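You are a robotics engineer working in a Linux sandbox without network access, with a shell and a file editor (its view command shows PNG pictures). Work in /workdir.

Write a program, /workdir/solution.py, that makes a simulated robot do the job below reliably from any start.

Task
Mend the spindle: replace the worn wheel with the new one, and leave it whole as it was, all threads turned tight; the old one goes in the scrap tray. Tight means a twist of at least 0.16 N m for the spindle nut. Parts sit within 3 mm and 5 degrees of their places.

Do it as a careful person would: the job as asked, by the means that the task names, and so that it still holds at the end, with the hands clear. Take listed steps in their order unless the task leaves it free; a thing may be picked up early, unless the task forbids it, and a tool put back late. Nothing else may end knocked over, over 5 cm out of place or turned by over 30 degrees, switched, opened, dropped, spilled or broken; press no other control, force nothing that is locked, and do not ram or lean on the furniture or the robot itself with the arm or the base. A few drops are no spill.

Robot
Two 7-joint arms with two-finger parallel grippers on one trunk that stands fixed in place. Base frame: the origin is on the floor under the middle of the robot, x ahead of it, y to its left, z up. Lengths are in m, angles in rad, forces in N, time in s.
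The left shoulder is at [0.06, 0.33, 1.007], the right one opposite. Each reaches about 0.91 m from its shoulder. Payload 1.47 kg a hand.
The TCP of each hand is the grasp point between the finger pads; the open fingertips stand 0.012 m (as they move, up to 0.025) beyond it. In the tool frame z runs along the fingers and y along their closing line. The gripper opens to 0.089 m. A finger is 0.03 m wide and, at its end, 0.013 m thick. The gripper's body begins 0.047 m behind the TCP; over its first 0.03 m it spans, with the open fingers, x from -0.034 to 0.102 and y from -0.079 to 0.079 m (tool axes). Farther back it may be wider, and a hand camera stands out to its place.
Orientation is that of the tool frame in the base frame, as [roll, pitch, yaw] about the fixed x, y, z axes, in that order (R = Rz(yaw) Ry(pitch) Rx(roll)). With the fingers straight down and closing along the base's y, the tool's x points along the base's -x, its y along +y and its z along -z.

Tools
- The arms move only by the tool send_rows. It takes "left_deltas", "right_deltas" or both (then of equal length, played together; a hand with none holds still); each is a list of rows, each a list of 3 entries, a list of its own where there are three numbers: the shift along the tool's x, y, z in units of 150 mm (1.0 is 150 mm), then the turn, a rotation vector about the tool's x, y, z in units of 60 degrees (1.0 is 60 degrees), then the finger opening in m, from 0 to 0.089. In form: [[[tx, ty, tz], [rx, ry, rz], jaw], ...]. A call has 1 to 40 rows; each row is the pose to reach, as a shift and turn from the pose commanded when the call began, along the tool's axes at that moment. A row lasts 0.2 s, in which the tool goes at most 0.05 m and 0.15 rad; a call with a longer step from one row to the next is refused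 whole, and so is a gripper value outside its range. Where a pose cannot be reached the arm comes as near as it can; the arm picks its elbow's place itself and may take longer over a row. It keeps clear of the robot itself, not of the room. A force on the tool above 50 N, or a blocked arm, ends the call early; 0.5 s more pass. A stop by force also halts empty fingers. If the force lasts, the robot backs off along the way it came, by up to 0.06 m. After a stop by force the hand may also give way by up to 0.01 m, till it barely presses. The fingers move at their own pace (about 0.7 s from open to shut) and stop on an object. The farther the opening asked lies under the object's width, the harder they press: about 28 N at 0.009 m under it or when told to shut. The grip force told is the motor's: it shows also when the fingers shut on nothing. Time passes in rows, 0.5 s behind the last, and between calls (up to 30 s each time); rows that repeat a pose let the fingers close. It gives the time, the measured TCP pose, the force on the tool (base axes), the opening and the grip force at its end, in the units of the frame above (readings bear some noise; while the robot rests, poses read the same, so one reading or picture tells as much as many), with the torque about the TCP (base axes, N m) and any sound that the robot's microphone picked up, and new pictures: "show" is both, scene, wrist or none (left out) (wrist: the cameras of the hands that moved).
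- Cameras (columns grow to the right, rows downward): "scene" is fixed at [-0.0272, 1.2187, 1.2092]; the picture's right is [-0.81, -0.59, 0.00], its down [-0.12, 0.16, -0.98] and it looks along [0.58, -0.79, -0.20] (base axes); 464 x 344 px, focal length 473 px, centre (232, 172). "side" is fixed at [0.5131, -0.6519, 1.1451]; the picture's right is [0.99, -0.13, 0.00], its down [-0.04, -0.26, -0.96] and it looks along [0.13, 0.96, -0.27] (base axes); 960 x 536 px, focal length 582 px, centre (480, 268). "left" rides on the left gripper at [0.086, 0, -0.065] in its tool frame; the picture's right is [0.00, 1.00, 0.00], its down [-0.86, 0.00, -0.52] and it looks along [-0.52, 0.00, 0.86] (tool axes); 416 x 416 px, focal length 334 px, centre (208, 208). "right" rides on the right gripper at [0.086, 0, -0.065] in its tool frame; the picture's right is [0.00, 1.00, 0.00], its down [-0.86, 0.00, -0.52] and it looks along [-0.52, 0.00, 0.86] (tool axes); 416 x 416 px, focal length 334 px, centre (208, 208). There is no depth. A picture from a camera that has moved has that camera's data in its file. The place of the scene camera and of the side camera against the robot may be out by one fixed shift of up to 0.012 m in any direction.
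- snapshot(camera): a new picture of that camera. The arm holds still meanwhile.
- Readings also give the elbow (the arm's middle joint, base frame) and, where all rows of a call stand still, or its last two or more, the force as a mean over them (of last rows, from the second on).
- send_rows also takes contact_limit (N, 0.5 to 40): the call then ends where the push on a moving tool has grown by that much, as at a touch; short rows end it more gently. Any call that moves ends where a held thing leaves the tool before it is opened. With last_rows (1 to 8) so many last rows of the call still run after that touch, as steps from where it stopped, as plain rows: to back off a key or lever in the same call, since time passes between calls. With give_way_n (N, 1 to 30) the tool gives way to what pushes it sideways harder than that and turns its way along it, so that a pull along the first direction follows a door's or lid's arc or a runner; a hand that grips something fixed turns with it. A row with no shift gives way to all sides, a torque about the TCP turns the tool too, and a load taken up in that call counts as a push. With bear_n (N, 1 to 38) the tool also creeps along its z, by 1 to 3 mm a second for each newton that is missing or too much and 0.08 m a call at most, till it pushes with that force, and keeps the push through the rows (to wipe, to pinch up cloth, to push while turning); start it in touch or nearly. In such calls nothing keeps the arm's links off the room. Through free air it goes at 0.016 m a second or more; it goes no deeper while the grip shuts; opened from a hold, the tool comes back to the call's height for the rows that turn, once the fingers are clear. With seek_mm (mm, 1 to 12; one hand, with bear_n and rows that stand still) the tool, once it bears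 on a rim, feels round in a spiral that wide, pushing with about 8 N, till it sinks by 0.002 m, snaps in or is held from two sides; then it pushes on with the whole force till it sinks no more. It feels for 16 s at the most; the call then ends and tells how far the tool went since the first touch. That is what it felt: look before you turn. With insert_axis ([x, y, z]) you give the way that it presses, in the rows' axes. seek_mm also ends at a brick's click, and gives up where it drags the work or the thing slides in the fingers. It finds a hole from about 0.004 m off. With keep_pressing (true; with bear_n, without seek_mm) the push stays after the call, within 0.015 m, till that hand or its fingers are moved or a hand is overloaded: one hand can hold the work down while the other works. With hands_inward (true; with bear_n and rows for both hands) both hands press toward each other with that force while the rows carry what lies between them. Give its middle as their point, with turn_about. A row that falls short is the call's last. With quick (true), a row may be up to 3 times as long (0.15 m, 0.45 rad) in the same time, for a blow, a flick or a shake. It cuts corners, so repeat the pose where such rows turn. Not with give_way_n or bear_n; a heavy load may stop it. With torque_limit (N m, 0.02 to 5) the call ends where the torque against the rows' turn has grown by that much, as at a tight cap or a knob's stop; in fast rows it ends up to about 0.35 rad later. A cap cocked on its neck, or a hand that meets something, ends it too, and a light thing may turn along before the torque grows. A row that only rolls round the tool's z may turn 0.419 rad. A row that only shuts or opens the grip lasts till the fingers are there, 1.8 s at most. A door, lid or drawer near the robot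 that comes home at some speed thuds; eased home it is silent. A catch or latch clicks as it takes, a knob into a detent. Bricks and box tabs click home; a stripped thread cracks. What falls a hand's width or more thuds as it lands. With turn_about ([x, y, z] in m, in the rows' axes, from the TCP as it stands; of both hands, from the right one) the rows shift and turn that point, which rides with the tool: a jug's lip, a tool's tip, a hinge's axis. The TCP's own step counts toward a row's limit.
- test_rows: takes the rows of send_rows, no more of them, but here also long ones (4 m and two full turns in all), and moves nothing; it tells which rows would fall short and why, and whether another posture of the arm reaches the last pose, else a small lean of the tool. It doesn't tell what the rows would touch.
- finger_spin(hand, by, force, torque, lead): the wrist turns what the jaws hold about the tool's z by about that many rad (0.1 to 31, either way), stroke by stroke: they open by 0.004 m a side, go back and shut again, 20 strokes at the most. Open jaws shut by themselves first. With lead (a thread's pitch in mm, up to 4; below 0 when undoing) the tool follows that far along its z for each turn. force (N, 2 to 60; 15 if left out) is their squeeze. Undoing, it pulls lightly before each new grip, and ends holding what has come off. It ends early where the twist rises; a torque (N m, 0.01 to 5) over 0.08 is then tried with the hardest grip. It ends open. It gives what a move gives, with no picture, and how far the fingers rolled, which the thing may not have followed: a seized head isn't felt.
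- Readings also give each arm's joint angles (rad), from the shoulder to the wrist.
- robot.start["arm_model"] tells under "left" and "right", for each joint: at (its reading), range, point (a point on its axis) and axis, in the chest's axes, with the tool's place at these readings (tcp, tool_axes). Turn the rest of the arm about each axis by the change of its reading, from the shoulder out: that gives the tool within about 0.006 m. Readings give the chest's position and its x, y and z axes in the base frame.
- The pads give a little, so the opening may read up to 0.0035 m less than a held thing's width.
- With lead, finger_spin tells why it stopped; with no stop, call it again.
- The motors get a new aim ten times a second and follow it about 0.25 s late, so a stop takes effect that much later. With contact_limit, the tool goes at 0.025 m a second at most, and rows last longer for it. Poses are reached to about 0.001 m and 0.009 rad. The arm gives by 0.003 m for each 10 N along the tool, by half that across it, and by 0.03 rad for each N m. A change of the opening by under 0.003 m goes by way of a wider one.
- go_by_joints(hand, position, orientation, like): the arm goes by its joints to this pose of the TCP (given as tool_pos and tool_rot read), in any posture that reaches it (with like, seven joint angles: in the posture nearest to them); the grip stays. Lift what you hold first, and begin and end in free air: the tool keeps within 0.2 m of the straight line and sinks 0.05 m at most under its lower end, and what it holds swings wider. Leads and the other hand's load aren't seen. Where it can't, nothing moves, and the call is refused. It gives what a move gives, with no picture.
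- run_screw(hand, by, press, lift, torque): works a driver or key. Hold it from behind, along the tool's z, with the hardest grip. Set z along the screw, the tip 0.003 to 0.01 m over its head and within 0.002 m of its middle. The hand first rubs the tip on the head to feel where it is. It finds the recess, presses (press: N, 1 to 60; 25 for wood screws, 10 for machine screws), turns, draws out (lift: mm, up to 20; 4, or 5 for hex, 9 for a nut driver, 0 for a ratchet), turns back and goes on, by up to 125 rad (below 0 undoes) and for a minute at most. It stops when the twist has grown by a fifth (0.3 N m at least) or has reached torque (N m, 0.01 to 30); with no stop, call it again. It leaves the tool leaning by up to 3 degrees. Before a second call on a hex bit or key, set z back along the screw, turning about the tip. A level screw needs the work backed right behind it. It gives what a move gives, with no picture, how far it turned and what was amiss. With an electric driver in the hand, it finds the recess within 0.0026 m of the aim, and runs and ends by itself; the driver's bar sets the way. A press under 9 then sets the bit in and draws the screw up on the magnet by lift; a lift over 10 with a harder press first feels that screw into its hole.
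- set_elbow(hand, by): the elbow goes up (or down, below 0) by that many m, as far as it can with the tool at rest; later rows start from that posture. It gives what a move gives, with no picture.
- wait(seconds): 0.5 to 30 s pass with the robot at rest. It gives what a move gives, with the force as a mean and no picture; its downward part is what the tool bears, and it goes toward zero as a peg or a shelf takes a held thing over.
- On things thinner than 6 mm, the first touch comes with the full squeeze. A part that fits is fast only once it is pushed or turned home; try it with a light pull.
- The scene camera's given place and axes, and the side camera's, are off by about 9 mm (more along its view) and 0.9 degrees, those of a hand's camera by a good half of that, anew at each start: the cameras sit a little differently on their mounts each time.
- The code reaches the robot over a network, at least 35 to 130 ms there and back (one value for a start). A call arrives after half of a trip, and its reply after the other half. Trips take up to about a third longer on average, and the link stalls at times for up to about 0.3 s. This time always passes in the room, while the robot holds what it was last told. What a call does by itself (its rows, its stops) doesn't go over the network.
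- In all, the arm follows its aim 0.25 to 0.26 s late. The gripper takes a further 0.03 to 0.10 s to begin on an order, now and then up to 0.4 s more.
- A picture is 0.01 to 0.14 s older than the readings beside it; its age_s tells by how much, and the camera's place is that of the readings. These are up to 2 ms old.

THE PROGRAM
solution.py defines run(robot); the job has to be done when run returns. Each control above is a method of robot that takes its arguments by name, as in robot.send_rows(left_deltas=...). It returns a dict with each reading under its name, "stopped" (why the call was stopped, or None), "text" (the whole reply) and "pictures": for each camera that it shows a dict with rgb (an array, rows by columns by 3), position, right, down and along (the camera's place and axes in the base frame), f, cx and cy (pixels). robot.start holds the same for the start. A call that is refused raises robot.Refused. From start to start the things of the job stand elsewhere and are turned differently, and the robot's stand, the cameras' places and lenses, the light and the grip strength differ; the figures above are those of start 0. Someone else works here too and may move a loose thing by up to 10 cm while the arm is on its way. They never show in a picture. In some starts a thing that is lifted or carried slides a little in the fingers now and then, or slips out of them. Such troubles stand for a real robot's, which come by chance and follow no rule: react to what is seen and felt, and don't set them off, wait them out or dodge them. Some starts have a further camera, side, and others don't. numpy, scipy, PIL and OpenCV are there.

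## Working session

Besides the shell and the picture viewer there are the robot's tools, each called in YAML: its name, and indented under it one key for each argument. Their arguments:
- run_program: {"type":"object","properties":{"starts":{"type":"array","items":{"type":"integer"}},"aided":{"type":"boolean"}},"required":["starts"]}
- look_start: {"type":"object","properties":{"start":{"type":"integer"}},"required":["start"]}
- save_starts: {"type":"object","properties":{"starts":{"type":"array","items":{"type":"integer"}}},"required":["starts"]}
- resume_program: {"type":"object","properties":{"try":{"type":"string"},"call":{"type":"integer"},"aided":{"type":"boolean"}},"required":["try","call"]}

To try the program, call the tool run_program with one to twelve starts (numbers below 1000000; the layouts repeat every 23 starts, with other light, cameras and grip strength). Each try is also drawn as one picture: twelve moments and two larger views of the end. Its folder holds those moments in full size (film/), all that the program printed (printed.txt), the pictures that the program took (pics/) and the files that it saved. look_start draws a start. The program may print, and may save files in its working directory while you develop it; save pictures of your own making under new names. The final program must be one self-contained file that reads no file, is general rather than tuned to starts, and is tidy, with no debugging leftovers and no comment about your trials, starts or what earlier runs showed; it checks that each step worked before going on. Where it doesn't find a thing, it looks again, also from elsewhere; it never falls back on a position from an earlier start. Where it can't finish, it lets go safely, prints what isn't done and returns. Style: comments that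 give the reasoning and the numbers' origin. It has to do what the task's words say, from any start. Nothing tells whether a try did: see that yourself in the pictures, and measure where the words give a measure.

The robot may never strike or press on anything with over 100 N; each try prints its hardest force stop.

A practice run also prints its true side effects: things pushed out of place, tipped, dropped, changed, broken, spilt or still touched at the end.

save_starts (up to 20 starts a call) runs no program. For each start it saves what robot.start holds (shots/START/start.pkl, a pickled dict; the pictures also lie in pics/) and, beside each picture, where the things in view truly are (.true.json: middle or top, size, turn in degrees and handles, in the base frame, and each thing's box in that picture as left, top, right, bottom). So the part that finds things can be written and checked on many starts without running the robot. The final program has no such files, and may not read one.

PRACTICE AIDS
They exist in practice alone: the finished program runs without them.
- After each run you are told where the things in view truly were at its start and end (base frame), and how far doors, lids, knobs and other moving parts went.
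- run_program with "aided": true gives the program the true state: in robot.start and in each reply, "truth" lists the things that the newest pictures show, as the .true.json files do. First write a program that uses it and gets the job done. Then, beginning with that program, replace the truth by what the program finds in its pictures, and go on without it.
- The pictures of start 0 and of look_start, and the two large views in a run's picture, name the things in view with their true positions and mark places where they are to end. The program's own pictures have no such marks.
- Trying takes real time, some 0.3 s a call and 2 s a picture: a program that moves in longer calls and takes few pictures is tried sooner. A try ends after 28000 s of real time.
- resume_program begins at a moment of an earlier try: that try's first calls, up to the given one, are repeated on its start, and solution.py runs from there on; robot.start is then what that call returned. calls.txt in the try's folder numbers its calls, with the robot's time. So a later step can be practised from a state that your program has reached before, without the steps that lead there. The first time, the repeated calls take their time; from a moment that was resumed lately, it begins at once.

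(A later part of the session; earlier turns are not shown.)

```bash
cd /workdir && cat src/c_vision.py
```

```text
# ---------------------------------------------------------------- seeing

# Maps of the room from above have 3 mm cells and cover all that either arm reaches.
CELL = 0.003
CORNER = np.array([0.0, -1.0])
GRID = CORNER + CELL * np.stack(np.meshgrid(np.arange(400), np.arange(667), indexing='ij'), -1)

EDGE_NOISE = 2.0        # px; more than a single edge's error, as neighbours err alike
FITS = 0.6              # the share of a thing's contours that must lie on edges


# A picture made ready for finding one thing.  For each piece of the thing, evidence is 1 where
# a pixel speaks for it, -1 where against it, and 0 where it tells nothing.
Sight = namedtuple('Sight', 'view hidden evidence', defaults=[None])


def paint(shape, polygons):
    mask = np.zeros(shape, np.uint8)
    for polygon in polygons:
        hull = cv2.convexHull(np.clip(polygon, -1e4, 1e4).astype(np.float32))
        cv2.fillConvexPoly(mask, np.round(hull * 16).astype(np.int32), 1, shift=4)
    return mask


def disc(radius):
    return cv2.getStructuringElement(cv2.MORPH_ELLIPSE, (2 * round(radius) + 1,) * 2)


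def grown(mask, radius):
    return cv2.dilate(mask.astype(np.uint8), disc(radius)) > 0


def footprint(bodies):
    """The map's cells that lie under these bodies."""
    return paint(GRID.shape[:2], [((body[:, :2] - CORNER) / CELL)[:, ::-1] for body in bodies]) > 0


def distance_from(mask):
    return CELL * cv2.distanceTransform(np.uint8(~mask), cv2.DIST_L2, 5)


def cells(points):
    index = np.round((points[..., :2] - CORNER) / CELL).astype(int)
    return tuple(np.moveaxis(np.clip(index, 0, np.array(GRID.shape[:2]) - 1), -1, 0))


def sample(image, pixels):
    return cv2.remap(image, pixels.astype(np.float32), None, cv2.INTER_LINEAR, borderMode=cv2.BORDER_REPLICATE)


class View:
    """One picture and where it was taken from."""

    def __init__(self, picture, tool=None, mount=None, width=OPEN):
        self.rgb = np.asarray(picture['rgb'], np.float32)
        self.shape = self.rgb.shape[:2]
        self.focal = picture['f']
        self.centre = np.array([picture['cx'], picture['cy']]) - 0.5
        self.tool, self.width = tool, width
        self.camera = self.stated(picture) if tool is None else tool @ mount
        red, green, blue = np.moveaxis(self.rgb, 2, 0)
        self.channels = {'rgb': self.rgb, 'dark': -self.rgb.max(2), 'red': red - green,
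                         'yellow': (red + green) / 2 - blue}
        self.colour = self.classify()
        # The least step that counts as an edge: four times the grain, and more where bright surfaces are mottled.
        self.edge_step = 4 + 0.06 * cv2.GaussianBlur(self.rgb.max(2), (0, 0), 3)

    @staticmethod
    def stated(picture):
        axes = np.array([picture['right'], picture['down'], picture['along']]).T
        return pose(picture['position'], Rotation.from_matrix(axes).as_rotvec())

    def classify(self):
        """Where the picture has each colour.  Ratios are used, since light and colour cast differ."""
        red, green, blue = np.moveaxis(cv2.GaussianBlur(self.rgb, (0, 0), 0.8) + 4, 2, 0)
        bright = np.maximum(np.maximum(red, green), blue)
        bench = (green * green > 1.13 * red * blue) & (green > red) & (green > 0.95 * blue)
        yellow = np.minimum(red, green) - blue > 0.25 * bright
        level = np.median(bright[bench]) if bench.any() else bright.mean()
        bench &= bright > 0.45 * level
        scarlet = (green < 0.55 * red) & ~yellow
        return {'bench': bench,
                'yellow': yellow,
                'red': scarlet,
                'blue': (blue > 1.25 * green) & (blue > 1.5 * red),
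                'brown': (green > 0.5 * red) & (green < 0.85 * red) & (bright < 1.2 * level),
                'black': (bright < 0.7 * level) & ~bench & ~scarlet,
                'grey': (np.minimum(green, blue) > 0.6 * bright) & ~bench & ~yellow}

    def project(self, points, camera=None):
        camera = self.camera if camera is None else camera
        seen = (points - camera[:3, 3]) @ camera[:3, :3]
        return self.centre + self.focal * seen[..., :2] / np.maximum(seen[..., 2:], 0.005)

    def cast(self, pixels, z):
        """The points at height z that show at these pixels."""
        rays = np.concatenate([(pixels - self.centre) / self.focal, np.ones(pixels.shape[:-1] + (1,))], -1) @ self.camera[:3, :3].T
        return self.camera[:3, 3] + rays * ((z - self.camera[2, 3]) / np.minimum(rays[..., 2], -0.01))[..., None]

    def mask(self, bodies, grow=0):
        return grown(paint(self.shape, [self.project(body) for body in bodies]), grow)

    def hidden(self, bodies=()):
        """What the fingers and these bodies hide, with 3 px to spare."""
        fingers = [box(*spans) for spans in finger_spans(self.width, fingertip(self.width))]
        return self.mask(placed(self.tool, fingers) + list(bodies), 3)

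    def lookup(self, mask, points):
        """The mask's value where these points show; nothing outside the picture."""
        column, row = np.moveaxis(np.round(self.project(points)).astype(int), -1, 0)
        inside = (row >= 0) & (row < self.shape[0]) & (column >= 0) & (column < self.shape[1])
        return inside * mask[np.where(inside, row, 0), np.where(inside, column, 0)]

    def plan(self, mask, z):
        """The mask laid onto the map at height z."""
        return self.lookup(mask, np.dstack([GRID, np.full(GRID.shape[:2], z)]))


def unit(vectors):
    return vectors / np.maximum(np.linalg.norm(vectors, axis=-1, keepdims=True), 1e-9)


def grazed(body, points, edges, eye):
    """Which points on a body's edges the eye sees past a face of over 8 mm, at under 10 degrees to it."""
    aside = unit(np.cross(edges, eye - points))
    nearer, off = (np.einsum('nkj,nj->nk', body - points[:, None], way) for way in (unit(np.cross(aside, edges)), aside))
    return ((nearer > 0.008) & (np.abs(off) < 0.17 * nearer)).any(1)


def trace(view, contour, frame, hidden):
    """Points every 3 px along what shows of a contour (in the thing's frame), and their outward normals in the picture."""
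    bodies = placed(frame, contour.bodies)
    points, normals = [np.zeros((0, 3))], [np.zeros((0, 2))]
    for body, corners in zip(contour.bodies, map(view.project, bodies)):
        hull = cv2.convexHull(corners.astype(np.float32), returnPoints=False)[:, 0]
        first, second = hull, np.roll(hull, -1)
        side = corners[second] - corners[first]
        length = np.maximum(np.linalg.norm(side, axis=1), 1e-6)
        ends = np.cumsum(length)
        along = np.arange(0, min(ends[-1], 4000), min(3, ends[-1] / 16))
        k = np.searchsorted(ends, along)
        share = 1 - (ends[k] - along) / length[k]
        edges = body[second[k]] - body[first[k]]
        rim = body[first[k]] + share[:, None] * edges
        sure = ~grazed(body, rim, edges, at(inv(frame), view.camera[:3, 3])) if contour.glossy else slice(None)
        points.append(rim[sure])
        normals.append((side[k][:, ::-1] * (1, -1) / length[k, None])[sure])
    points, normals = np.vstack(points), np.vstack(normals)
    shown = ~hidden & ~view.mask(placed(frame, contour.cover), 3)
    shown[:4] = shown[-4:] = shown[:, :4] = shown[:, -4:] = False
    keep = view.lookup(shown, at(frame, points))
    beyond = view.project(at(frame, points)) + 2.5 * normals
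    keep &= sample(view.mask(bodies).astype(np.float32), beyond[None])[0] < 0.5
    return points[keep], normals[keep]


def edge_strength(image, pixels, normals):
    drop = sample(image, pixels - normals) - sample(image, pixels + normals)
    return drop if drop.ndim == 2 else np.abs(drop).max(2)


def find_edges(view, channel, pixels, normals, reach):
    """The strongest edge within reach px of each pixel along its normal, nearer ones preferred."""
    image = view.channels[channel]
    offsets = np.arange(-reach - 0.5, reach + 0.51, 0.5)
    across = normals[:, None]
    line = pixels[:, None] + offsets[None, :, None] * across
    strength = sum(edge_strength(image, line + side * across[..., ::-1] * (1, -1), across) for side in (-1, 0, 1)) / 3
    best = 1 + np.argmax((strength * (1 - 0.4 * (offsets / (reach + 1)) ** 2))[:, 1:-1], 1)
    before, peak, after = (strength[np.arange(len(best)), best + k] for k in (-1, 0, 1))
    offset = offsets[best] + 0.5 * np.clip((before - after) / np.minimum(2 * (before - 2 * peak + after), -1e-6), -1, 1)
    return pixels + offset[:, None] * normals, peak > sample(view.edge_step, pixels[None])[0]


def best_shift(view, traces, frame, reach):
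    """The shift in the picture, up to reach px, that puts the most contour onto edges."""
    steps = np.arange(-reach, reach + 0.1, 1.5)
    shifts = np.stack(np.meshgrid(steps, steps), -1).reshape(1, -1, 2)
    score = np.zeros(shifts.shape[1])
    for contour, points, normals in traces:
        pixels = view.project(at(frame, points))[:, None] + shifts
        strength = edge_strength(view.channels[contour.channel], pixels, 1.5 * normals[:, None])
        score += np.clip(strength / sample(view.edge_step, pixels), 0, 3).sum(0) / math.sqrt(len(points))
    return shifts[0, score.argmax()]


def match(view, contours, frame, hidden, reach, search=0):
    """Contour points, their normals, the edges found for them, and how many points were tried."""
    way = at(inv(frame), view.camera[:3, 3])
    traces = [(contour, *trace(view, contour, frame, hidden)) for contour in contours
              if contour.seen[0] < way[2] / np.linalg.norm(way) <= contour.seen[1]]
    traces = [entry for entry in traces if len(entry[1])]
    shift = best_shift(view, traces, frame, search) if search and traces else 0
    rows = [np.zeros((0, 7))]
    for contour, points, normals in traces:
        found, good = find_edges(view, contour.channel, view.project(at(frame, points)) + shift, normals, reach)
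        rows.append(np.c_[points, normals, found][good])
    rows = np.vstack(rows)
    return rows[:, :3], rows[:, 3:5], rows[:, 5:], sum(len(entry[1]) for entry in traces)


def solve(misfit, guess, spread, scale):
    """Gauss-Newton steps; misfits far over scale px count little, and spread holds each unknown near zero."""
    stiffness = np.asarray(spread, float) ** -2
    for step in range(5):
        errors = misfit(guess)
        slopes = np.stack([(misfit(guess + nudge) - errors) / 1e-6 for nudge in 1e-6 * np.eye(len(guess))], 1)
        weights = (1 / (1 + (errors / scale) ** 2) if step else np.ones(len(errors))) / EDGE_NOISE ** 2
        guess = guess - np.linalg.solve(slopes.T @ (weights[:, None] * slopes) + np.diag(stiffness),
                                        slopes.T @ (weights * errors) + stiffness * guess)
    return guess


def fit(sights, thing, start, spread, search=10, axes=np.eye(4)):
    """The frame near start that lays a thing's contours onto the pictures' edges, and the share that then lies on one."""
    pivot = pose(start[:3, 3]) @ pose(-axes[:3, 3]) @ axes
    local = inv(pivot) @ start
    change = np.zeros(6)

    def frame(x):
        return pivot @ pose(x[:3], x[3:]) @ local

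    for reach in (5, 3, 2, 2):
        matches = [match(view, thing.contours, frame(change), hidden, reach, search) for view, hidden, _ in sights]
        if sum(len(entry[0]) for entry in matches) < 12:
            return start, 0.0

        def misfit(x):
            moved = frame(x)
            return np.concatenate([((sight.view.project(at(moved, points)) - found) * normals).sum(1)
                                   for sight, (points, normals, found, _) in zip(sights, matches)])

        change, search = solve(misfit, change, spread, reach / 3), 0
    # A contour may be off by a pixel, and by the 0.3 mm that the models leave out of the parts' shapes.
    allowed = 1 + 0.0003 * sights[0].view.focal / np.linalg.norm((start - sights[0].view.camera)[:3, 3])
    return frame(change), np.sum(np.abs(misfit(change)) < allowed) / sum(entry[3] for entry in matches)


def votes(sights, thing, frames):
    """For each of these frames the thing's area that the pictures show in its colours, and that in others."""
    points, normals, owners = thing.skin
    ayes = noes = 0
    for view, _, evidence in sights:
        seen = (inv(view.camera) @ frames).astype(np.float32)
        x, y, z = np.moveaxis(seen[:, :3, :3] @ points.T.astype(np.float32) + seen[:, :3, 3:], 1, 0)
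        way = -np.einsum('nij,ni->nj', seen[:, :3, :3], seen[:, :3, 3])
        area = np.maximum(0, way / np.linalg.norm(way, axis=1, keepdims=True) @ normals.T)
        column, row = (np.clip(middle + 0.5 + view.focal * along / np.maximum(z, 0.005), 0, size - 1).astype(int)
                       for middle, along, size in zip(view.centre, (x, y), view.shape[::-1]))
        vote = evidence[owners, row, column]
        ayes, noes = ayes + (area * (vote > 0)).sum(1), noes + (area * (vote < 0)).sum(1)
    # On average a body shows a quarter of its surface.
    return np.array([ayes, noes]) * 4 / len(points) / len(sights)


def looks_right(sights, thing, frame):
    """Some of the thing shows in its colours, and far less in others, as bores, shadows and glints do."""
    ayes, noes = votes(sights, thing, frame[None])[:, 0]
    return ayes > 0.05 and noes < 0.4 * ayes


def candidates(view, thing, mask, ground, allowed):
    """Frames, best first, at which a patch of the mask has the thing's size and shape on a surface at height ground."""
    patches = view.plan(mask, ground + 0.75 * thing.height).astype(np.float32)
    half = round(thing.radius / CELL) + 6
    scores = []
    for yaw in thing.yaws:
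        bodies = placed(upright((0, 0, 0), yaw) @ thing.rest, thing.bodies)
        inside = paint((2 * half + 1,) * 2, [body[:, 1::-1] / CELL + half for body in bodies])
        around = cv2.dilate(inside, disc(5)) - cv2.dilate(inside, disc(1))
        scores.append(cv2.filter2D(patches, -1, inside / inside.sum() - around / around.sum()))
    score = np.max(scores, 0) * allowed
    for _ in range(3):
        cell = np.unravel_index(score.argmax(), score.shape)
        if score[cell] < 0.35:
            return
        yaw = thing.yaws[np.argmax([layer[cell] for layer in scores])]
        yield upright((*GRID[cell], ground), yaw) @ thing.rest
        score[np.linalg.norm(GRID - GRID[cell], axis=2) < thing.radius] = 0


def tumbled_candidates(sights, thing, level):
    """Frames, best first, at which a thing that may lie any way up explains the most pixels of its colours."""
    def rate(frames):
        ayes, noes = votes(sights, thing, frames @ pose(-thing.centre))
        return ayes - noes

    def distinct(frames, count):
        """The best ones that differ by more than a third of the thing's size or by 30 degrees."""
        frames = frames[np.argsort(-rate(frames))]
        kept = []
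        while len(frames) and len(kept) < count:
            kept.append(frames[0])
            turn = angle_between(frames, frames[0]) if thing is HOOD else np.arccos(np.clip(frames[:, :3, 2] @ frames[0, :3, 2], -1, 1))
            frames = frames[(np.linalg.norm((frames - frames[0])[:, :3, 3], axis=1) > 0.7 * thing.radius) | (turn > 0.5)]
        return np.array(kept)

    # Random guesses under the pixels in question, most of them near the bench, some as high as the spindle.
    places = [np.zeros((0, 3))]
    for view, _, evidence in sights:
        pixels = np.argwhere(cv2.erode(np.uint8(evidence[:2].max(0) > 0), disc(1)))[:, ::-1]
        if len(pixels):
            heights = RANDOM.random(4000) * RANDOM.choice([thing.radius + 0.01] * 4 + [0.19], 4000)
            places.append(view.cast(RANDOM.choice(pixels, 4000), level + heights))
    places = np.vstack(places)
    if not len(places):
        return []
    best = distinct(pose(places, Rotation.from_quat(RANDOM.normal(size=(len(places), 4))).as_rotvec()), 30)
    # Each of the best is then jogged at random by ever less, and kept where that helps.
    for scale in np.geomspace(0.4, 0.05, 14):
        jogs = RANDOM.normal(size=(2, 30, 3)) * scale * (np.arange(30) > 0)[:, None]
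        tries = best[:, None] @ pose(0.5 * thing.radius * jogs[0], jogs[1])
        best = tries[np.arange(len(best)), rate(tries.reshape(-1, 4, 4)).reshape(len(best), -1).argmax(1)]
    return distinct(best, 6) @ pose(-thing.centre)


def sight_hood(views):
    """Points, best first, that at least two pictures show as yellow with the motor's blue 0.135 m beneath."""
    room = np.mgrid[0.3:1.0:0.012, -0.9:0.9:0.012, 0.6:1.2:0.012].reshape(3, -1).T
    score, votes = np.zeros(len(room)), np.zeros(len(room))
    for view in views:
        # Blurred by what the cameras' stated places may be off, some 6 px.
        yellow, blue = (cv2.GaussianBlur(view.colour[name].astype(np.float32), (0, 0), 6) for name in ('yellow', 'blue'))
        hood = view.lookup(yellow, room)
        score += np.sqrt(hood * view.lookup(blue, room - (0, 0, 0.135)))
        votes += hood > 0.05
    score *= votes >= 2
    for _ in range(3):
        best = score.argmax()
        if score[best] > 0.1:
            yield room[best]
        score[np.linalg.norm(room - room[best], axis=1) < 0.15] = 0


def calibrate(views, spindle):
    """The spindle's frame and the camera's seat on the hand that fit all these views of the hood at once."""
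    hood = placed(HOOD.seat, HOOD.bodies)
    contours = [Contour(placed(HOOD.seat, c.bodies), c.channel, placed(HOOD.seat, c.cover), glossy=c.glossy) for c in HOOD.contours]
    contours.append(Contour([BASE_PLATE], 'dark', hood + SPINDLE[1:] + placed(WORN_WHEEL.seat, WORN_WHEEL.bodies)))
    # The spindle stands level; the camera is off by several mm and about half a degree.
    spread = (0.03, 0.03, 0.03, 1e-4, 1e-4, 0.2) + (0.008,) * 3 + (0.012,) * 3
    change = np.zeros(12)

    def frames(x):
        return spindle @ pose(x[:3], x[3:6]), CAMERA @ pose(x[6:9], x[9:])

    for reach, search in ((8, 50), (6, 20), (4, 0), (3, 0), (3, 0)):
        frame, mount = frames(change)
        matches = []
        for view in views:
            view.camera = view.tool @ mount
            matches.append(match(view, contours[:2] if search else contours, frame, view.hidden(), reach, search))

        def misfit(x):
            frame, mount = frames(x)
            return np.concatenate([((view.project(at(frame, points), view.tool @ mount) - found) * normals).sum(1)
                                   for view, (points, normals, found, _) in zip(views, matches)])

        change = solve(misfit, change, spread, reach / 2)
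    frame, mount = frames(change)
    for view in views:
        view.camera = view.tool @ mount
    return frame, mount, np.sum(np.abs(misfit(change)) < 2) / max(1, sum(entry[3] for entry in matches))
```

```bash
cd /workdir && cat src/d_arm.py; sed -n 1,290p src/e_job.py
```

```text
# ---------------------------------------------------------------- moving

class Arm:
    """One arm.  Its readings are no better than its aim (0.6 mm), so it goes by the aim and sets it anew after a stop."""

    def __init__(self, robot, hand):
        self.robot, self.hand, self.reply = robot, hand, robot.start
        self.aim = self.felt()
        self.jaw = OPEN
        self.mount = CAMERA
        model = robot.start['arm_model'][hand]
        shoulder, elbow, wrist = np.array(model['point'])[[1, 3, 5]]
        self.shoulder = robot.start['chest position'] + shoulder @ np.array(robot.start['chest axes'])
        self.span = np.linalg.norm(elbow - shoulder) + np.linalg.norm(wrist - elbow)
        offset = np.array(model['tool_axes']) @ (wrist - model['tcp'])
        self.wrist_back, self.wrist_aside = -offset[2], math.hypot(*offset[:2])
        self.sense = np.sign(model['axis'][0][2])       # the arms count their upright joints opposite ways

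    def bearing(self, point):
        return np.arctan2(point[..., 1] - self.shoulder[1], point[..., 0] - self.shoulder[0])

    def wrist(self, tools):
        """Where the wrist joint is with the tool at these poses: off the tool's axis, toward the shoulder, yet never over the axis."""
        axis = tools[..., :3, 2]
        point = tools[..., :3, 3] - self.wrist_back * axis
        toward = np.minimum(unit(self.shoulder - point), (1, 1, 0.2))
        return point + self.wrist_aside * unit(np.cross(axis, np.cross(toward, axis)))

    def forearm(self, tools):
        """Middles of balls that fill the wrist joint's housing, 0.15 m long, and the forearm, which at its lowest points at the shoulder."""
        wrist = self.wrist(tools)
        back = unit(self.shoulder - wrist)
        across = unit(np.cross(back, tools[..., :3, 2]))
        return np.array([wrist + along * back + aside * across for along in np.arange(0, 0.3, 0.07) for aside in (-0.04, 0.04)])

    def stretch_left(self, tools):
        return self.span - np.linalg.norm(self.wrist(tools) - self.shoulder, axis=-1)

    def slack(self, tools):
        """How far these poses are from the arm's limits: stretched, folded to 0.2 m, or rolled 0.35 short of its last joint's end."""
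        left = self.stretch_left(tools)
        return np.minimum(left, self.span - 0.2 - left) - (np.abs(wrap(heading(tools) - self.bearing(tools[..., :3, 3]))) > 2.7)

    def drawn_in(self, tool, by):
        """The pose shifted level toward the shoulder."""
        bearing = self.bearing(tool[:3, 3])
        return pose((-by * math.cos(bearing), -by * math.sin(bearing), 0)) @ tool

    def bends(self, goal):
        """Poses to pass on the way to the goal: two, drawn in, where the straight way leads out of reach."""
        shift, turn = way_between(self.aim, goal)
        shares = np.linspace(0, 1, 11)[1:-1, None]
        path = self.aim @ pose(shares * shift, shares * turn)
        short = 0.004 - self.stretch_left(path).min()
        return [self.drawn_in(tool, short + 0.03) for tool in path[[0, -1]]] if short > 0 else []

    def elbow_up(self, tool):
        """Joint angles near the posture that has the tool at this pose with the elbow on top."""
        bearing = self.bearing(tool[:3, 3])
        return [self.sense * bearing, 0.3, 0.0, 1.6, 0.0, 0.9, self.sense * wrap(bearing - heading(tool))]

    def reading(self, name):
        return self.reply[f'{self.hand}_{name}']

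    def felt(self):
        return pose(self.reading('tool_pos'), Rotation.from_euler('xyz', self.reading('tool_rot')).as_rotvec())

    def says(self, words):
        return words in self.reply['text']

    @property
    def leant(self):
        return self.says('leant on')

    def move(self, goal=None, jaw=None, step=0.035, rest=0, **options):
        """Straight to the goal; tells whether the call was stopped."""
        goal = self.aim if goal is None else goal
        self.jaw = self.jaw if jaw is None else min(jaw, OPEN)
        shift, turn = way_between(self.aim, goal)
        count = min(40 - rest, max(1, math.ceil(np.linalg.norm(shift) / step), math.ceil(np.linalg.norm(turn) / 0.12)))
        rows = [[(shift * k / count / 0.15).tolist(), (turn * k / count / (math.pi / 3)).tolist(), self.jaw]
                for k in range(1, count + 1)]
        self.reply = self.robot.send_rows(**{f'{self.hand}_deltas': rows + rows[-1:] * rest}, **options)
        stopped = bool(self.reply['stopped'])
        self.aim = self.felt() if stopped or 'bear_n' in options or self.says('out of reach') else goal
        return stopped

    def bear(self, force, **options):
        """Press straight down."""
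        self.move(rest=2, bear_n=force, insert_axis=(-self.aim[2, :3]).tolist(), **options)

    def settle(self, goal, like=None):
        """By the joints to the goal, which makes the aim exact again.  Only in free air."""
        try:
            self.reply = self.robot.go_by_joints(
                hand=self.hand, position=goal[:3, 3].tolist(),
                orientation=Rotation.from_matrix(goal[:3, :3]).as_euler('xyz').tolist(),
                like=[float(angle) for angle in (self.reading('joint angles') if like is None else like)])
            self.aim = self.felt() if self.reply['stopped'] else goal
        except self.robot.Refused:
            self.move(goal)

    def restore_posture(self, goal):
        """Settle with the elbow on top.  Where the arm has flipped a pair of joints, the hand may sink 5 cm as they flip back."""
        if np.abs(self.reading('joint angles') - np.array(self.elbow_up(goal)))[[0, 2, 4]].max() > math.pi / 2:
            self.move(self.drawn_in(raised(self.aim, 0.05), 0.05))
            clear = self.drawn_in(raised(goal, 0.05), 0.05)
            self.settle(clear, self.elbow_up(clear))
        self.settle(goal, self.elbow_up(goal))

    def unwind(self):
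        """Roll the hand back to the middle of its last joint's range."""
        self.move(self.aim @ pose(turn=(0, 0, -self.sense * self.reading('joint angles')[6])))

    def spin(self, turns, torque):
        self.reply = self.robot.finger_spin(hand=self.hand, by=turns * math.tau, torque=torque,
                                            lead=math.copysign(1000 * PITCH, turns))
        self.aim = self.felt()

    def look(self):
        """A picture taken at rest.  Aim, reading and the picture's own data err apart, so their mean is used."""
        self.reply = self.robot.wait(seconds=0.5)
        picture = self.robot.snapshot(camera=self.hand)['pictures'][self.hand]
        frames = np.array([self.aim, self.felt(), View.stated(picture) @ inv(CAMERA)])
        if np.linalg.norm(frames[0, :3, 3] - frames[1, :3, 3]) > 0.004:
            frames = frames[1:]
        tool = pose(frames[:, :3, 3].mean(0), Rotation.from_matrix(frames[:, :3, :3]).mean().as_rotvec())
        return View(picture, tool, self.mount, self.reading('width'))


# ---------------------------------------------------------------- the job

HIGH = 0.245            # TCP over the bench: the fingers, or a carried hood's pins, clear the spindle by 3 cm
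LOW = 0.21              # the same while the hood lies on the bench
NADIR = 0.54            # the lean at which the hand camera looks straight down
MOST_LEAN = 1.14        # 65 degrees; beyond it the hand's body meets the bench
ROOMS = {0.012: 0.0, 0.009: 0.3, 0.006: 1.0}        # what less room around the hand costs
ARM_ROOMS = {0.070: 1.0, 0.055: math.inf}           # and round the axis of the forearm, whose radius is 47 mm
AGAIN = 1.5             # what it costs to go again where something went wrong
TIGHT = 0.28            # N m; well over the 0.16 that is asked
TRIES = 20

# How far a fit may be expected to take a thing: along x, y and z, then turns about them.
ON_GROUND = (0.02, 0.02, 0.001, 0.02, 0.02, 0.3)
ON_SPINDLE = (0.001, 0.001, 0.01, 0.03, 0.03, 0.03)
TUMBLED = (0.01, 0.01, 0.01, 0.2, 0.2, 0.2)
IN_FINGERS = (0.005, 0.001, 0.005, 0.02, 0.15, 0.15)    # y along the closing line, z along the part's


class Job:
    def __init__(self, robot):
        self.robot = robot
        self.arms = [Arm(robot, hand) for hand in ('left', 'right')]
        self.arm = None             # the one that works
        self.spindle = None
        self.frames = {}            # where each thing that is not in the hand was last seen
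        self.fitted = set()         # the parts that were put on the spindle, and did not just fall there
        self.fallen = set()         # the parts that have slipped, and were not taken up since
        self.threaded = True        # whether the nut may be on its thread
        self.held = None            # the part in the hand,
        self.grip = None            # how it was gripped,
        self.in_hand = None         # its frame in the tool's,
        self.misses = 0             # and how often something went wrong since
        self.lost_at = None         # where the part that is missing was last
        self.failures = []          # tool poses at which something went wrong, and what it costs to go there again
        self.drawn_from = []        # places where the hand had no room round a part
        self.table = None           # map: the bench top
        self.bench = None           # map: where it is bare
        self.clutter = None         # map: the height of things that are no part of the job

    # ------------------------------------------------------------ what is where

    @property
    def level(self):
        return self.spindle[2, 3]

    @property
    def sure(self):
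        """Whether the hold is good enough for fine work."""
        return self.grip.firm and self.misses <= 3

    def seat(self, part):
        return self.spindle @ part.seat

    def centre(self, thing):
        return at(self.frames[thing], thing.centre)

    def aloft(self, part):
        """Whether it is on the spindle in any way; nothing that lies on the bench has its middle 9 cm up."""
        return self.centre(part)[2] > self.level + 0.09

    def site(self, part):
        """Where a part is: fitted on the spindle, laid in the tray, on the bench clear of all others, or astray."""
        if part in self.fitted:
            return 'spindle'
        if self.aloft(part):
            return 'astray'
        if TRAY in self.frames and np.abs(at(inv(self.frames[TRAY]), self.centre(part))[:2]).max() < 0.05:
            return 'astray' if part in self.fallen else 'tray'
        others = [body for other, frame in self.frames.items() if other is not part and not self.aloft(other)
                  for body in placed(frame, other.bodies)]
        room = distance_from(footprint(others))[footprint(placed(self.frames[part], part.bodies))]
        return 'bench' if room.min(initial=1.0) > 0.008 else 'astray'

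    def ground(self, point):
        """The height of what a part that lies at this point rests on."""
        if footprint(placed(self.spindle, [BASE_PLATE]))[cells(point)]:
            return self.level + BASE_PLATE[:, 2].max()
        if TRAY in self.frames and footprint(placed(self.frames[TRAY], TRAY.bodies))[cells(point)]:
            return self.level + TRAY_FLOOR
        return self.level

    def lies_flat(self, part):
        foot = self.frames[part] @ inv(part.rest)
        return tilt(foot) < 0.1 and abs(foot[2, 3] - self.ground(foot[:3, 3])) < 0.004

    def in_tray(self):
        return upright(self.frames[TRAY][:3, 3] + (0, 0, TRAY_FLOOR), 0)

    def bodies(self, but=None):
        """All that is known to stand about, save one thing."""
        found = placed(self.spindle, SPINDLE)
        for thing, frame in self.frames.items():
            if thing is not but:
                found += placed(frame, TRAY_WALLS if thing is TRAY else thing.bodies)
        return found

    def load(self, view):
        return placed(view.tool @ self.in_hand, self.held.bodies) if self.held else []

    def heights(self, but=None):
        heights = self.clutter.copy()
        for body in self.bodies(but):
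            heights = np.maximum(heights, footprint([body]) * np.float32(body[:, 2].max()))
        return heights

    # ------------------------------------------------------------ getting about

    def over(self, tools, height=None):
        """These poses lifted to the height at which the hand travels; more where its camera hangs under the fingertips."""
        if height is None:
            height = LOW if HOOD in self.frames and not self.aloft(HOOD) else HIGH
        hang = np.maximum(0, -tools[..., 2, :3] @ CAMERA_CORNER - 0.025)
        tools = tools.copy()
        tools[..., 2, 3] = np.maximum(tools[..., 2, 3], self.level + height + hang)
        return tools

    def check(self):
        if self.held and (self.arm.says('left the tool') or self.arm.reading('width') < 0.5 * self.grip.width):
            part, self.held, self.lost_at = self.held, None, self.arm.aim[:3, 3]
            self.fallen.add(part)
            raise Trouble(f'the {part.name} slipped out of the fingers')
        if self.arm.leant:
            raise Trouble('the arm has met something')

    def go(self, goal, **options):
        stopped = self.arm.move(goal, **options)
        self.check()
        if stopped:
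            raise Trouble(f"a move was stopped: {self.arm.reply['stopped']}")

    def touch(self, goal):
        """Slowly toward the goal; tells whether something was felt.  3 N is three times the force reading's noise."""
        touched = self.arm.move(goal, step=0.005, contact_limit=3)
        self.check()
        return touched

    def cross(self, goal):
        for tool in self.arm.bends(goal) + [goal]:
            self.go(tool)

    def travel(self, goal):
        """Straight up, across above everything, straight down."""
        arm = self.arm
        if apart(arm.aim, goal) > 0.01 or angle_between(arm.aim, goal) > 0.1 or goal[2, 3] > arm.aim[2, 3]:
            if np.linalg.norm(self.over(arm.aim) - arm.aim) > 0.001:
                self.go(self.over(arm.aim))
            top = self.over(goal)
            yaws = [wrap(heading(frame) - arm.bearing(frame[:3, 3])) for frame in (arm.aim, top)]
            if abs(yaws[0] - yaws[1]) > 2.6:
                # The short way round would run the last joint into its end.
                self.cross(pose(arm.aim[:3, 3]) @ hand_down(arm.bearing(arm.aim[:3, 3]), 0.3))
            self.cross(top)
            arm.restore_posture(top)
            self.check()
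        if not np.allclose(arm.aim, goal):
            self.go(goal)

    def reach(self, goal):
        """Travel, and make sure of having got there."""
        self.travel(goal)
        if np.linalg.norm((self.arm.aim - goal)[:3, 3]) > 0.005 or angle_between(self.arm.aim, goal) > 0.05:
            raise Trouble('the arm does not reach where it is to go')

    # ------------------------------------------------------------ choosing how to hold a part

    def obstacles(self, part):
        """Maps of the height of all but this part, grown by the room that the hand and the forearm need."""
        heights = self.heights(part)
        return {room: cv2.dilate(heights, disc(room / CELL)) for room in (*ROOMS, *ARM_ROOMS)}

    def usable(self, part, obstacles, tools, costs, hand, reserve=0.003, give=0.0):
        """The numbers of those tool poses that are in reach and keep the hand clear, the best first.

        hand(k) gives the hand's points for pose k, or None to pass over that pose.
        The arm keeps reserve of its reach; the fingertips may come down early by give.
        """
        slack = np.minimum(self.arm.slack(tools), self.arm.slack(self.over(tools, HIGH if part is HOOD else LOW)))
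        lean, slant = np.arccos(np.clip(-tools[:, 2, 2], -1, 1)), np.abs(tools[:, 2, 1])
        # A nearly straight arm moves slowly and coarsely, so 15 mm of slack are preferred.
        costs = costs + 0.4 * np.abs(wrap(heading(tools) - heading(self.spindle))) + lean + slant + 60 * np.maximum(0, 0.015 - slack)
        balls = self.arm.forearm(tools)
        for room, cost in ARM_ROOMS.items():
            costs[np.any(balls[..., 2] - room < obstacles[room][cells(balls)], 0)] += cost
        for failure, cost in self.failures:
            costs[(np.linalg.norm((tools - failure)[:, :3, 3], axis=1) < 0.04) & (angle_between(tools, failure) < 0.4)] += cost
        possible = (slack > reserve) & (lean < MOST_LEAN) & (slant < 0.5) & np.isfinite(costs)
        for _, room, k in sorted((costs[k] + ROOMS[room], room, k) for k in np.flatnonzero(possible) for room in ROOMS):
            points = hand(k) if possible[k] else None
            if points is not None:
                # The fingers need no room in height: they come down by touch, just over what the part lies on.
                there = at(tools[k], points)
                if np.all(there[:, 2] > obstacles[room][cells(there)] + np.where(points[:, 2] <= -0.047, room, -give)):
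                    possible[k] = False
                    yield k

    def releases(self, part, obstacles, grip, in_hand, target, reserve=0.0, give=0.004):
        """Frames, the handiest first, at which a part held so can be let go at the target; only the hood's seat fixes its turn."""
        keyed = part is HOOD and np.allclose(target, self.seat(HOOD))
        if grip.firm or not keyed:
            centre = at(target, part.centre)
            frames = target[None] if keyed else pose(centre) @ SPINS @ pose(-centre) @ target
            for k in self.usable(part, obstacles, frames @ inv(in_hand), 0.0, lambda k: hand_points(grip.width, SPARE), reserve, give):
                yield frames[k]

    def planner(self, part, obstacles, targets):
        """A function that gives, for a frame of the part, the best grip that also serves at one of the targets, or None.

        With the grip comes the frame, among those that the part has alike, to which it belongs.
        """
        @functools.lru_cache(maxsize=None)
        def hand(number):
            grip = part.grips[number]
            for target in targets:
                for _ in self.releases(part, obstacles, grip, inv(grip.tool), target, 0.012, 0.0):
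                    return hand_points(grip.width, grip.spare)
            return None

        def plan(frame):
            count = len(part.grips)
            tools = (frame @ part.likes[:, None] @ np.array([grip.tool for grip in part.grips])).reshape(-1, 4, 4)
            costs = np.tile([grip.cost for grip in part.grips], len(part.likes))
            for k in self.usable(part, obstacles, tools, costs, lambda k: hand(k % count)):
                return part.grips[k % count], frame @ part.likes[k // count]
            return None

        return plan

    def plan_grip(self, part, site):
        """A grip that serves at the site, else one with which the part can be laid on the bench as well as may be."""
        obstacles = self.obstacles(part)
        spots = list(self.free_spots(part))[:3]
        aims = [[spot @ rest for spot in spots] for way in part.rests for rest in way]
        if site != 'bench':
            aims.insert(0, [self.seat(part) if site == 'spindle' else self.in_tray()])
        return next(filter(None, (self.planner(part, obstacles, targets)(self.frames[part]) for targets in aims)), None)

    def plan_draw(self, part):
        """Two tool poses that have one fingertip on a part, and that draw it 2 to 6 cm into the open and nearer the arm."""
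        corners, centre = at(self.frames[part], part.corners), self.centre(part)
        top = corners[corners[:, 2] > corners[:, 2].max() - 0.002]
        # Pressed on the near half of its top, it takes less reach.
        place = 0.4 * top.mean(0) + 0.6 * top[np.linalg.norm(top - self.arm.shoulder, axis=1).argmin()]
        heights, obstacles = self.heights(part), self.obstacles(part)
        room = distance_from(heights > self.ground(centre) + 0.003) - part.radius
        # The hand needs 0.14 m from what is tall and 0.05 m from what is low, and stands upright within 0.65 m of the shoulder.
        score = (np.minimum(distance_from(heights > self.level + 0.06), 0.14) + np.minimum(room, 0.05)
                 + np.minimum(distance_from(self.table == 0), 0.08)
                 - np.maximum(0, np.linalg.norm(GRID - self.arm.shoulder[:2], axis=2) - 0.65))
        for earlier in self.drawn_from:
            score[np.linalg.norm(GRID - earlier[:2], axis=2) < 0.015] -= 0.1
        shifts = ring(0.01, 0.0)[::2, None] * np.arange(1, 7)[:, None]
        tools = np.vstack([pose(place) @ SPINS @ hand_down(0, lean) @ pose((PAD * (lean > 0), side * (OPEN / 2 + 0.004), -fingertip(OPEN)))
                           for lean in np.radians(np.arange(0, 66, 5)) for side in (-1, 1)])

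        def clear(tools):
            return self.usable(part, obstacles, tools, 0.0, lambda k: hand_points(OPEN, 0.0))

        options = []
        for rank, k in enumerate(itertools.islice(clear(tools), 0, 700, 9)):
            free = room[cells(centre + shifts)] > min(0.005, room[cells(centre)])
            free &= np.isin(np.arange(free.size), list(clear(pose(shifts.reshape(-1, 3)) @ tools[k]))).reshape(free.shape)
            # A way ends at its first step that is not free; a clumsier pose has to gain more.
            for shift in shifts[:, 1:][np.logical_and.accumulate(free, 1)[:, 1:]]:
                options.append((score[cells(centre + shift)] - 0.0002 * rank, tools[k], pose(shift) @ tools[k]))
        if not options:
            raise Trouble(f'there is no clear way for the hand to the {part.name}')
        return max(options, key=lambda option: option[0])[1:]

    # ------------------------------------------------------------ finding the spindle, mapping the bench

    def aimed(self, point, distance, yaw, lean):
        """The tool pointing at a point, leaning toward the shoulder; yaw is counted from the arm's own direction."""
        return upright(point, self.arm.bearing(point)) @ pose(turn=(0, -lean, 0)) @ hand_down(yaw) @ pose((0, 0, -distance))

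    def take_arm(self, point):
        """The arm nearer to this point is to work; the other makes room."""
        self.arm, idle = sorted(self.arms, key=lambda arm: np.linalg.norm(arm.shoulder - point))
        place = idle.shoulder * (1, 1.3, 1) + (0.3, 0, 0.18)
        idle.move(pose(place - idle.aim[:3, 3]) @ idle.aim)

    def likely_hoods(self):
        """Places of the hood by the start's pictures; then also by new ones from both hands, which look ahead to either side."""
        views = [View(picture) for picture in self.robot.start['pictures'].values()]
        yield from sight_hood(views)
        for yaw in (-0.5, 0.5):
            for arm in self.arms:
                goal = upright(arm.shoulder + (0.45, 0, 0.18), yaw) @ hand_down(0, NADIR + 0.3)
                arm.settle(goal, arm.elbow_up(goal))
                views.append(arm.look())
```

```bash
cd /workdir && sed -n 291,600p src/e_job.py
```

```text
            yield from sight_hood(views)

    def find_spindle(self):
        for point in self.likely_hoods():
            self.take_arm(point)
            # From 0.2 m off the hand is safe even if the point is several cm wrong.
            for yaw in (-1.2, 0.0, 1.2):
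                goal = self.aimed(point, 0.2, yaw, 0.45)
                if self.arm.slack(goal) < 0.01:
                    continue
                self.arm.settle(goal, self.arm.elbow_up(goal))
                view = self.arm.look()
                near = np.linalg.norm(GRID - point[:2], axis=2) < 0.2
                for frame in candidates(view, HOOD, view.colour['yellow'], point[2] - 0.75 * HOOD.height, near):
                    frame = pose((0, 0, point[2] - frame[2, 3])) @ frame @ pose(turn=(0, 0.28, 0))
                    share = 0.0
                    for search in (20, 6, 0):
                        frame, share = fit([Sight(view, view.hidden())], HOOD, frame, (0.03, 0.03, 0.03, 0.002, 0.002, 0.3), search)
                    if share > FITS:
                        self.spindle = upright(frame[:3, 3], heading(frame)) @ inv(HOOD.seat)
                        return view
        raise GiveUp('the spindle was not found')

    def facing(self, point, place):
        """The tool's pose that has the camera at a place and looking at a point."""
        along = (point - place) / np.linalg.norm(point - place)
        right = np.cross(along, (point - self.arm.shoulder) * (1, 1, 0))
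        right /= np.linalg.norm(right)
        camera = pose(place)
        camera[:3, :3] = np.array([right, np.cross(along, right), along]).T
        return camera @ inv(CAMERA)

    def around(self, point):
        """Poses from which the camera sees a point from four sides, 25 degrees off the vertical as far as the arm reaches."""
        for yaw in self.arm.bearing(point) + np.radians([90, 180, 270, 0]):
            camera = pose((point[0] + 0.15 * math.cos(yaw), point[1] + 0.15 * math.sin(yaw), self.level + 0.35))
            tools = (self.over(self.facing(point, self.arm.drawn_in(camera, by)[:3, 3]))
                     for by in sorted(0.03 * np.arange(-5, 10), key=abs))
            yield from itertools.islice((tool for tool in tools if self.arm.slack(tool) > 0.02), 1)

    def stations(self):
        """Poses from which the camera looks straight down on the bench from 0.45 m, overlapping by more than half."""
        for y in (0.3, 0.1, -0.1, -0.3):
            tool = self.spindle @ pose((-0.06, y, 0.35)) @ hand_down(0, NADIR)
            if self.arm.slack(tool) > 0.01:
                yield tool

    def rounds(self):
        """Sets of poses that each show the bench anew: the stations, and all round either side of the spindle."""
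        return [self.stations()] + [self.around(at(self.spindle, (-0.03, y, 0))) for y in (0.2, -0.2)]

    def sweep(self):
        return self.look_from(itertools.chain(*self.rounds()))

    def survey(self):
        views = [self.find_spindle()]
        hood = at(self.spindle, (0.0, 0.0, 0.17))
        # Views from all round part the camera's level offset from the spindle's place; leaning ones, its height.
        for distance, yaw, lean in ((0.09, -2.3, 0.1), (0.14, -1.1, 0.3), (0.08, 0.0, 0.1), (0.08, 0.0, 0.6),
                                    (0.09, 1.1, 0.1), (0.14, 2.3, 0.3), (0.10, 1.3, 0.5)):
            self.go(self.aimed(hood, distance, yaw, lean))
            views.append(self.arm.look())
        for tool in self.stations():
            self.go(tool)
            views.append(self.arm.look())
        spindle, mount, share = calibrate(views, self.spindle)
        if share < FITS:
            raise Trouble('the spindle does not look as it should')
        self.spindle, self.arm.mount = spindle, mount
        self.frames = {part: self.seat(part) for part in (HOOD, NUT, FLANGE, WORN_WHEEL)}
        self.fitted = set(self.frames)
        for thing in (TRAY, NEW_WHEEL):
            if not any(self.spot(view, thing) for view in itertools.chain(views[::-1], self.sweep())):
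                raise Trouble(f'the {thing.name} is nowhere to be seen')
        self.map_clutter(views)
        return True

    def map_clutter(self, views):
        """Whatever else stands on the bench: a point is empty if some picture shows the bench through it."""
        bench = np.any([view.plan(view.colour['bench'], self.level) for view in views], 0)
        bench = cv2.morphologyEx(bench.astype(np.uint8), cv2.MORPH_OPEN, disc(2))
        known = grown(footprint(self.bodies() + placed(self.frames[TRAY], TRAY.bodies)), 4)
        # Stains are closed over.
        self.bench = cv2.morphologyEx(bench | known, cv2.MORPH_CLOSE, disc(5)) > 0
        self.table = paint(bench.shape, [np.argwhere(self.bench)[:, ::-1]])
        solid = cv2.erode(self.table, disc(5)) > self.bench
        through = [view.colour['bench'] for view in views]
        self.clutter = np.full(bench.shape, self.level, np.float32)
        for height in (0.015, 0.03, 0.05, 0.075, 0.1, 0.15, 0.2):
            self.clutter[solid] = self.level + height
            points = np.c_[GRID[solid], np.full(solid.sum(), self.level + height)]
            solid[solid] = ~np.any([view.lookup(mask, points) for view, mask in zip(views, through)], 0)

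    # ------------------------------------------------------------ finding a thing

    def sight(self, view, thing, z, doubtful=False):
        """A picture made ready for a thing whose middle is at height z.  What known things explain tells nothing."""
        pieces = list(zip(SPINDLE_COLOURS, placed(self.spindle, SPINDLE)))
        for other, frame in self.frames.items():
            if other not in (thing, TRAY):
                pieces += zip(other.colours, placed(frame, other.bodies))
        blind = view.hidden(self.load(view))
        hidden = blind | view.mask([body for _, body in pieces if body[:, 2].max() > z], 3)
        explained = blind | doubtful
        for colour in {colour for colour, _ in pieces}:
            explained |= view.colour[colour] & view.mask([body for other, body in pieces if other == colour], 3)
        # Colours run into each other over some 2 px, and black may glint grey.
        possible = dict(view.colour, black=view.colour['black'] | view.colour['grey'])
        evidence = np.int8([1 * (view.colour[colour] & ~explained) - (~hidden & ~grown(possible[colour], 2))
                            for colour in thing.colours])
        evidence[:, [0, -1]] = evidence[:, :, [0, -1]] = 0
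        return Sight(view, hidden, evidence)

    def cluttered(self, view):
        """Where a picture shows things that are no part of the job, or what lies beyond the bench."""
        pixels = np.stack(np.meshgrid(*map(np.arange, view.shape[::-1])), -1)
        masks = [self.clutter[cells(view.cast(pixels, z))] > z for z in self.level + np.array([0.001, 0.01, 0.025, 0.045, 0.07])]
        return np.any(masks, 0) | (self.table[cells(view.cast(pixels, self.level))] == 0)

    def recognise(self, sights, thing, starts, spread):
        """Note the thing's frame if it fits from one of these starts, both by its edges and by its colours."""
        results = [fit(sights, thing, start, spread) for start in starts]
        results = [(frame, share) for frame, share in results if share > FITS and looks_right(sights, thing, frame)]
        if results:
            frame = max(results, key=lambda result: result[1])[0]
            # Of two like faces the upper one is called its top.
            self.frames[thing] = max(frame @ thing.likes[::len(SPINS)], key=lambda like: like[2, 2])
        return bool(results)

    def spot(self, view, thing):
        """Find a thing that lies flat on the bench or in the tray in this picture."""
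        sight = self.sight(view, thing, self.level + 0.009)
        # Printed pictures and things on the floor have no bench next to them.
        beside = view.colour['bench'] | view.colour['red'] | view.mask(placed(self.spindle, [BASE_PLATE]), 2)
        allowed = cv2.blur(view.plan(beside, self.level).astype(np.float32), (2 * round(thing.radius / CELL) + 9,) * 2) > 0.25
        allowed &= np.linalg.norm(GRID - self.spindle[:2, 3], axis=2) < 0.55
        for frame in candidates(view, thing, np.where(sight.hidden, 0.5, sight.evidence[0] > 0), self.level, allowed):
            if thing is not TRAY:
                frame = raised(frame, self.ground(frame[:3, 3]) - self.level)
            # Upside down the nut has the same outline, so the other ways to lie compete.
            if self.recognise([sight], thing, [frame @ inv(thing.rest) @ way[0] for way in thing.rests], ON_GROUND):
                return True
        return False

    def on_spindle(self, part):
        """Look whether the part is on the spindle, at its seat or a little over it."""
        self.travel(self.over(self.spindle @ hand_down(0, 0.1)))
        frames = [raised(self.seat(part), by) for by in (0.0, NUT_LOOSE)]
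        return self.recognise([self.sight(self.arm.look(), part, at(frames[0], part.centre)[2])], part, frames, ON_SPINDLE)

    def look_from(self, tools):
        """Pictures from these poses, taken as they are asked for."""
        for tool in tools:
            self.travel(tool)
            yield self.arm.look()

    def guesses(self, views, part):
        sights = [self.sight(view, part, self.level + 0.009, self.cluttered(view)) for view in views]
        return tumbled_candidates(sights, part, self.level)

    def inspect(self, part, point):
        """Look at a place from several sides for a part that may lie any way up; again, if it shows well off that place."""
        for _ in range(2):
            self.frames.pop(part, None)
            views = list(self.look_from(self.around(np.r_[point[:2], self.level])))
            guesses = self.guesses(views, part)
            z = max([self.level + 0.009] + [at(guess, part.centre)[2] for guess in guesses[:1]])
            if not self.recognise([self.sight(view, part, z) for view in views], part, guesses, TUMBLED):
                return False
            if np.linalg.norm((self.centre(part) - point)[:2]) < 0.1:
                break
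            point = self.centre(part)
        return True

    def likely_places(self, part):
        """Where the missing part was last, then wherever something like it shows on the bench."""
        yield self.lost_at
        places = []
        for tools in self.rounds():
            for guess in self.guesses(self.look_from(tools), part):
                place = at(guess, part.centre)
                if all(np.linalg.norm(place - other) > 0.05 for other in places):
                    places.append(place)
                    yield place

    def search(self, thing):
        """Look, twice over, for a thing that is not where it was thought to be.  What has left the bench is out of reach."""
        if thing in self.frames:
            self.lost_at = self.centre(thing)
        self.frames.pop(thing, None)
        self.fitted.discard(thing)
        for _ in range(2):
            if thing is TRAY:
                found = any(self.spot(view, TRAY) for view in self.sweep())
            else:
                found = (np.linalg.norm((self.lost_at - self.spindle[:3, 3])[:2]) < 0.06 and self.on_spindle(thing)
                         or any(self.inspect(thing, place) for place in self.likely_places(thing)))
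            if found:
                return
        raise GiveUp(f'the {thing.name} is nowhere to be seen')

    def look_at(self, thing):
        """Find a thing again from where the hand is, or else search it; tells whether it was in sight."""
        view = self.arm.look()
        seen = ((thing is TRAY or self.lies_flat(thing)) and self.spot(view, thing)
                or self.recognise([self.sight(view, thing, self.centre(thing)[2])], thing, [self.frames[thing]], ON_GROUND))
        if not seen:
            self.search(thing)
        return seen

    # ------------------------------------------------------------ taking up

    def take_hold(self, part, grip, frame):
        self.held, self.grip, self.in_hand, self.misses = part, grip, inv(self.arm.aim) @ frame, 0
        del self.frames[part]
        self.fitted.discard(part)
        self.fallen.discard(part)

    def close_on(self, part, grip, frame):
        tool = frame @ grip.tool
        if self.touch(tool) and self.arm.aim[2, 3] > tool[2, 3] + 0.003:
            raise Trouble(f'the fingers met something over the {part.name}')
        self.arm.move(jaw=0.0)
        # The pads may read up to 3.5 mm under the part's width.
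        if abs(self.arm.reading('width') - grip.width + 0.001) > 0.004:
            self.arm.move(jaw=grip.width + SPARE)
            raise Trouble(f'the fingers did not shut across the {part.name}')
        self.take_hold(part, grip, frame)

    def spin_nut(self, turns, torque):
        """The hand drifts as it spins, so it is set anew for each call.  This one height holds the nut tight or loose."""
        grip = NUT.grips[0]
        tool = raised(self.seat(NUT), 0.005) @ grip.tool
        self.arm.settle(raised(tool, 0.04))
        self.go(tool, jaw=grip.width + SPARE)
        self.arm.spin(turns, torque)
        reply = self.arm.reply['text']
        self.threaded = 'come off' not in reply
        if not self.threaded:
            self.arm.jaw = 0.0
            self.take_hold(NUT, grip, self.arm.aim @ inv(grip.tool))
        self.go(raised(self.arm.aim, 0.04), step=0.01)
        self.arm.unwind()
        self.check()
        return reply

    def unscrew(self):
        """The nut is some six turns on.  If it has not come off after ten, it may have been loose all along."""
        for _ in range(5):
            self.spin_nut(-2, 0.6)
            if self.held:
                return
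        self.threaded = False
        self.search(NUT)

    def draw_out(self, part, start, end):
        """Where the hand has no room round a part, a fingertip pressed on it with 4 N slides it along."""
        self.go(raised(start, 0.015))
        if not self.touch(raised(start, -0.012)):
            raise Trouble(f'the fingertip missed the {part.name}')
        self.drawn_from.append(self.centre(part))
        shift = end @ inv(start)
        self.arm.move(shift @ self.arm.aim, step=0.004, bear_n=4, insert_axis=(-self.arm.aim[2, :3]).tolist())
        self.frames[part] = shift @ self.frames[part]
        self.go(raised(self.arm.aim, 0.05))
        self.look_at(part)

    def lift(self, part):
        """A pull of 25 N is more than the hood's catch needs; what holds beyond it is let go again."""
        stuck = self.arm.move(raised(self.arm.aim, 0.05), step=0.005, contact_limit=25)
        self.check()
        if stuck:
            self.threaded |= part is NUT and self.arm.aim[2, 3] > self.level + 0.1
            self.let_go(self.arm.aim @ self.in_hand)
            raise Trouble(f'the {part.name} is stuck')

    def take_up(self, part, site):
        """Someone may have moved a loose part: look on the way down, and start anew unless it is where the hand is aimed."""
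        before, plan = self.frames[part], self.plan_grip(part, site)
        if plan is None:
            ends = self.plan_draw(part)
            self.arm.jaw = OPEN
            self.reach(raised(ends[0], 0.07))
            if self.look_at(part) and apart(before, self.frames[part]) < 0.012:
                self.draw_out(part, *(pose((self.frames[part] - before)[:3, 3]) @ end for end in ends))
            return
        grip, frame = plan
        self.arm.jaw = min(OPEN, grip.width + grip.spare)
        if part in self.fitted or self.aloft(part):
            self.reach(raised(frame @ grip.tool, 0.03))
            if part is NUT and self.threaded:
                return self.unscrew()
        else:
            self.reach(raised(frame @ grip.tool, 0.07))
            if not self.look_at(part):
                return self.failures.append((frame @ grip.tool, AGAIN))
            planned, likes = frame, self.frames[part] @ part.likes
            frame = likes[angle_between(likes, planned).argmin()]
            if apart(frame, planned) > 0.012 or angle_between(frame, planned) > 0.2:
                return
        self.go(raised(frame @ grip.tool, 0.025))
        self.close_on(part, grip, frame)
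        self.lift(part)

    # ------------------------------------------------------------ putting down

    def measure_hold(self, view):
        """Find where the held part lies in the fingers now; tells whether it could be made out.

        As it slides it swings about their closing line and spins about its own z, which shows on the hood alone.
```

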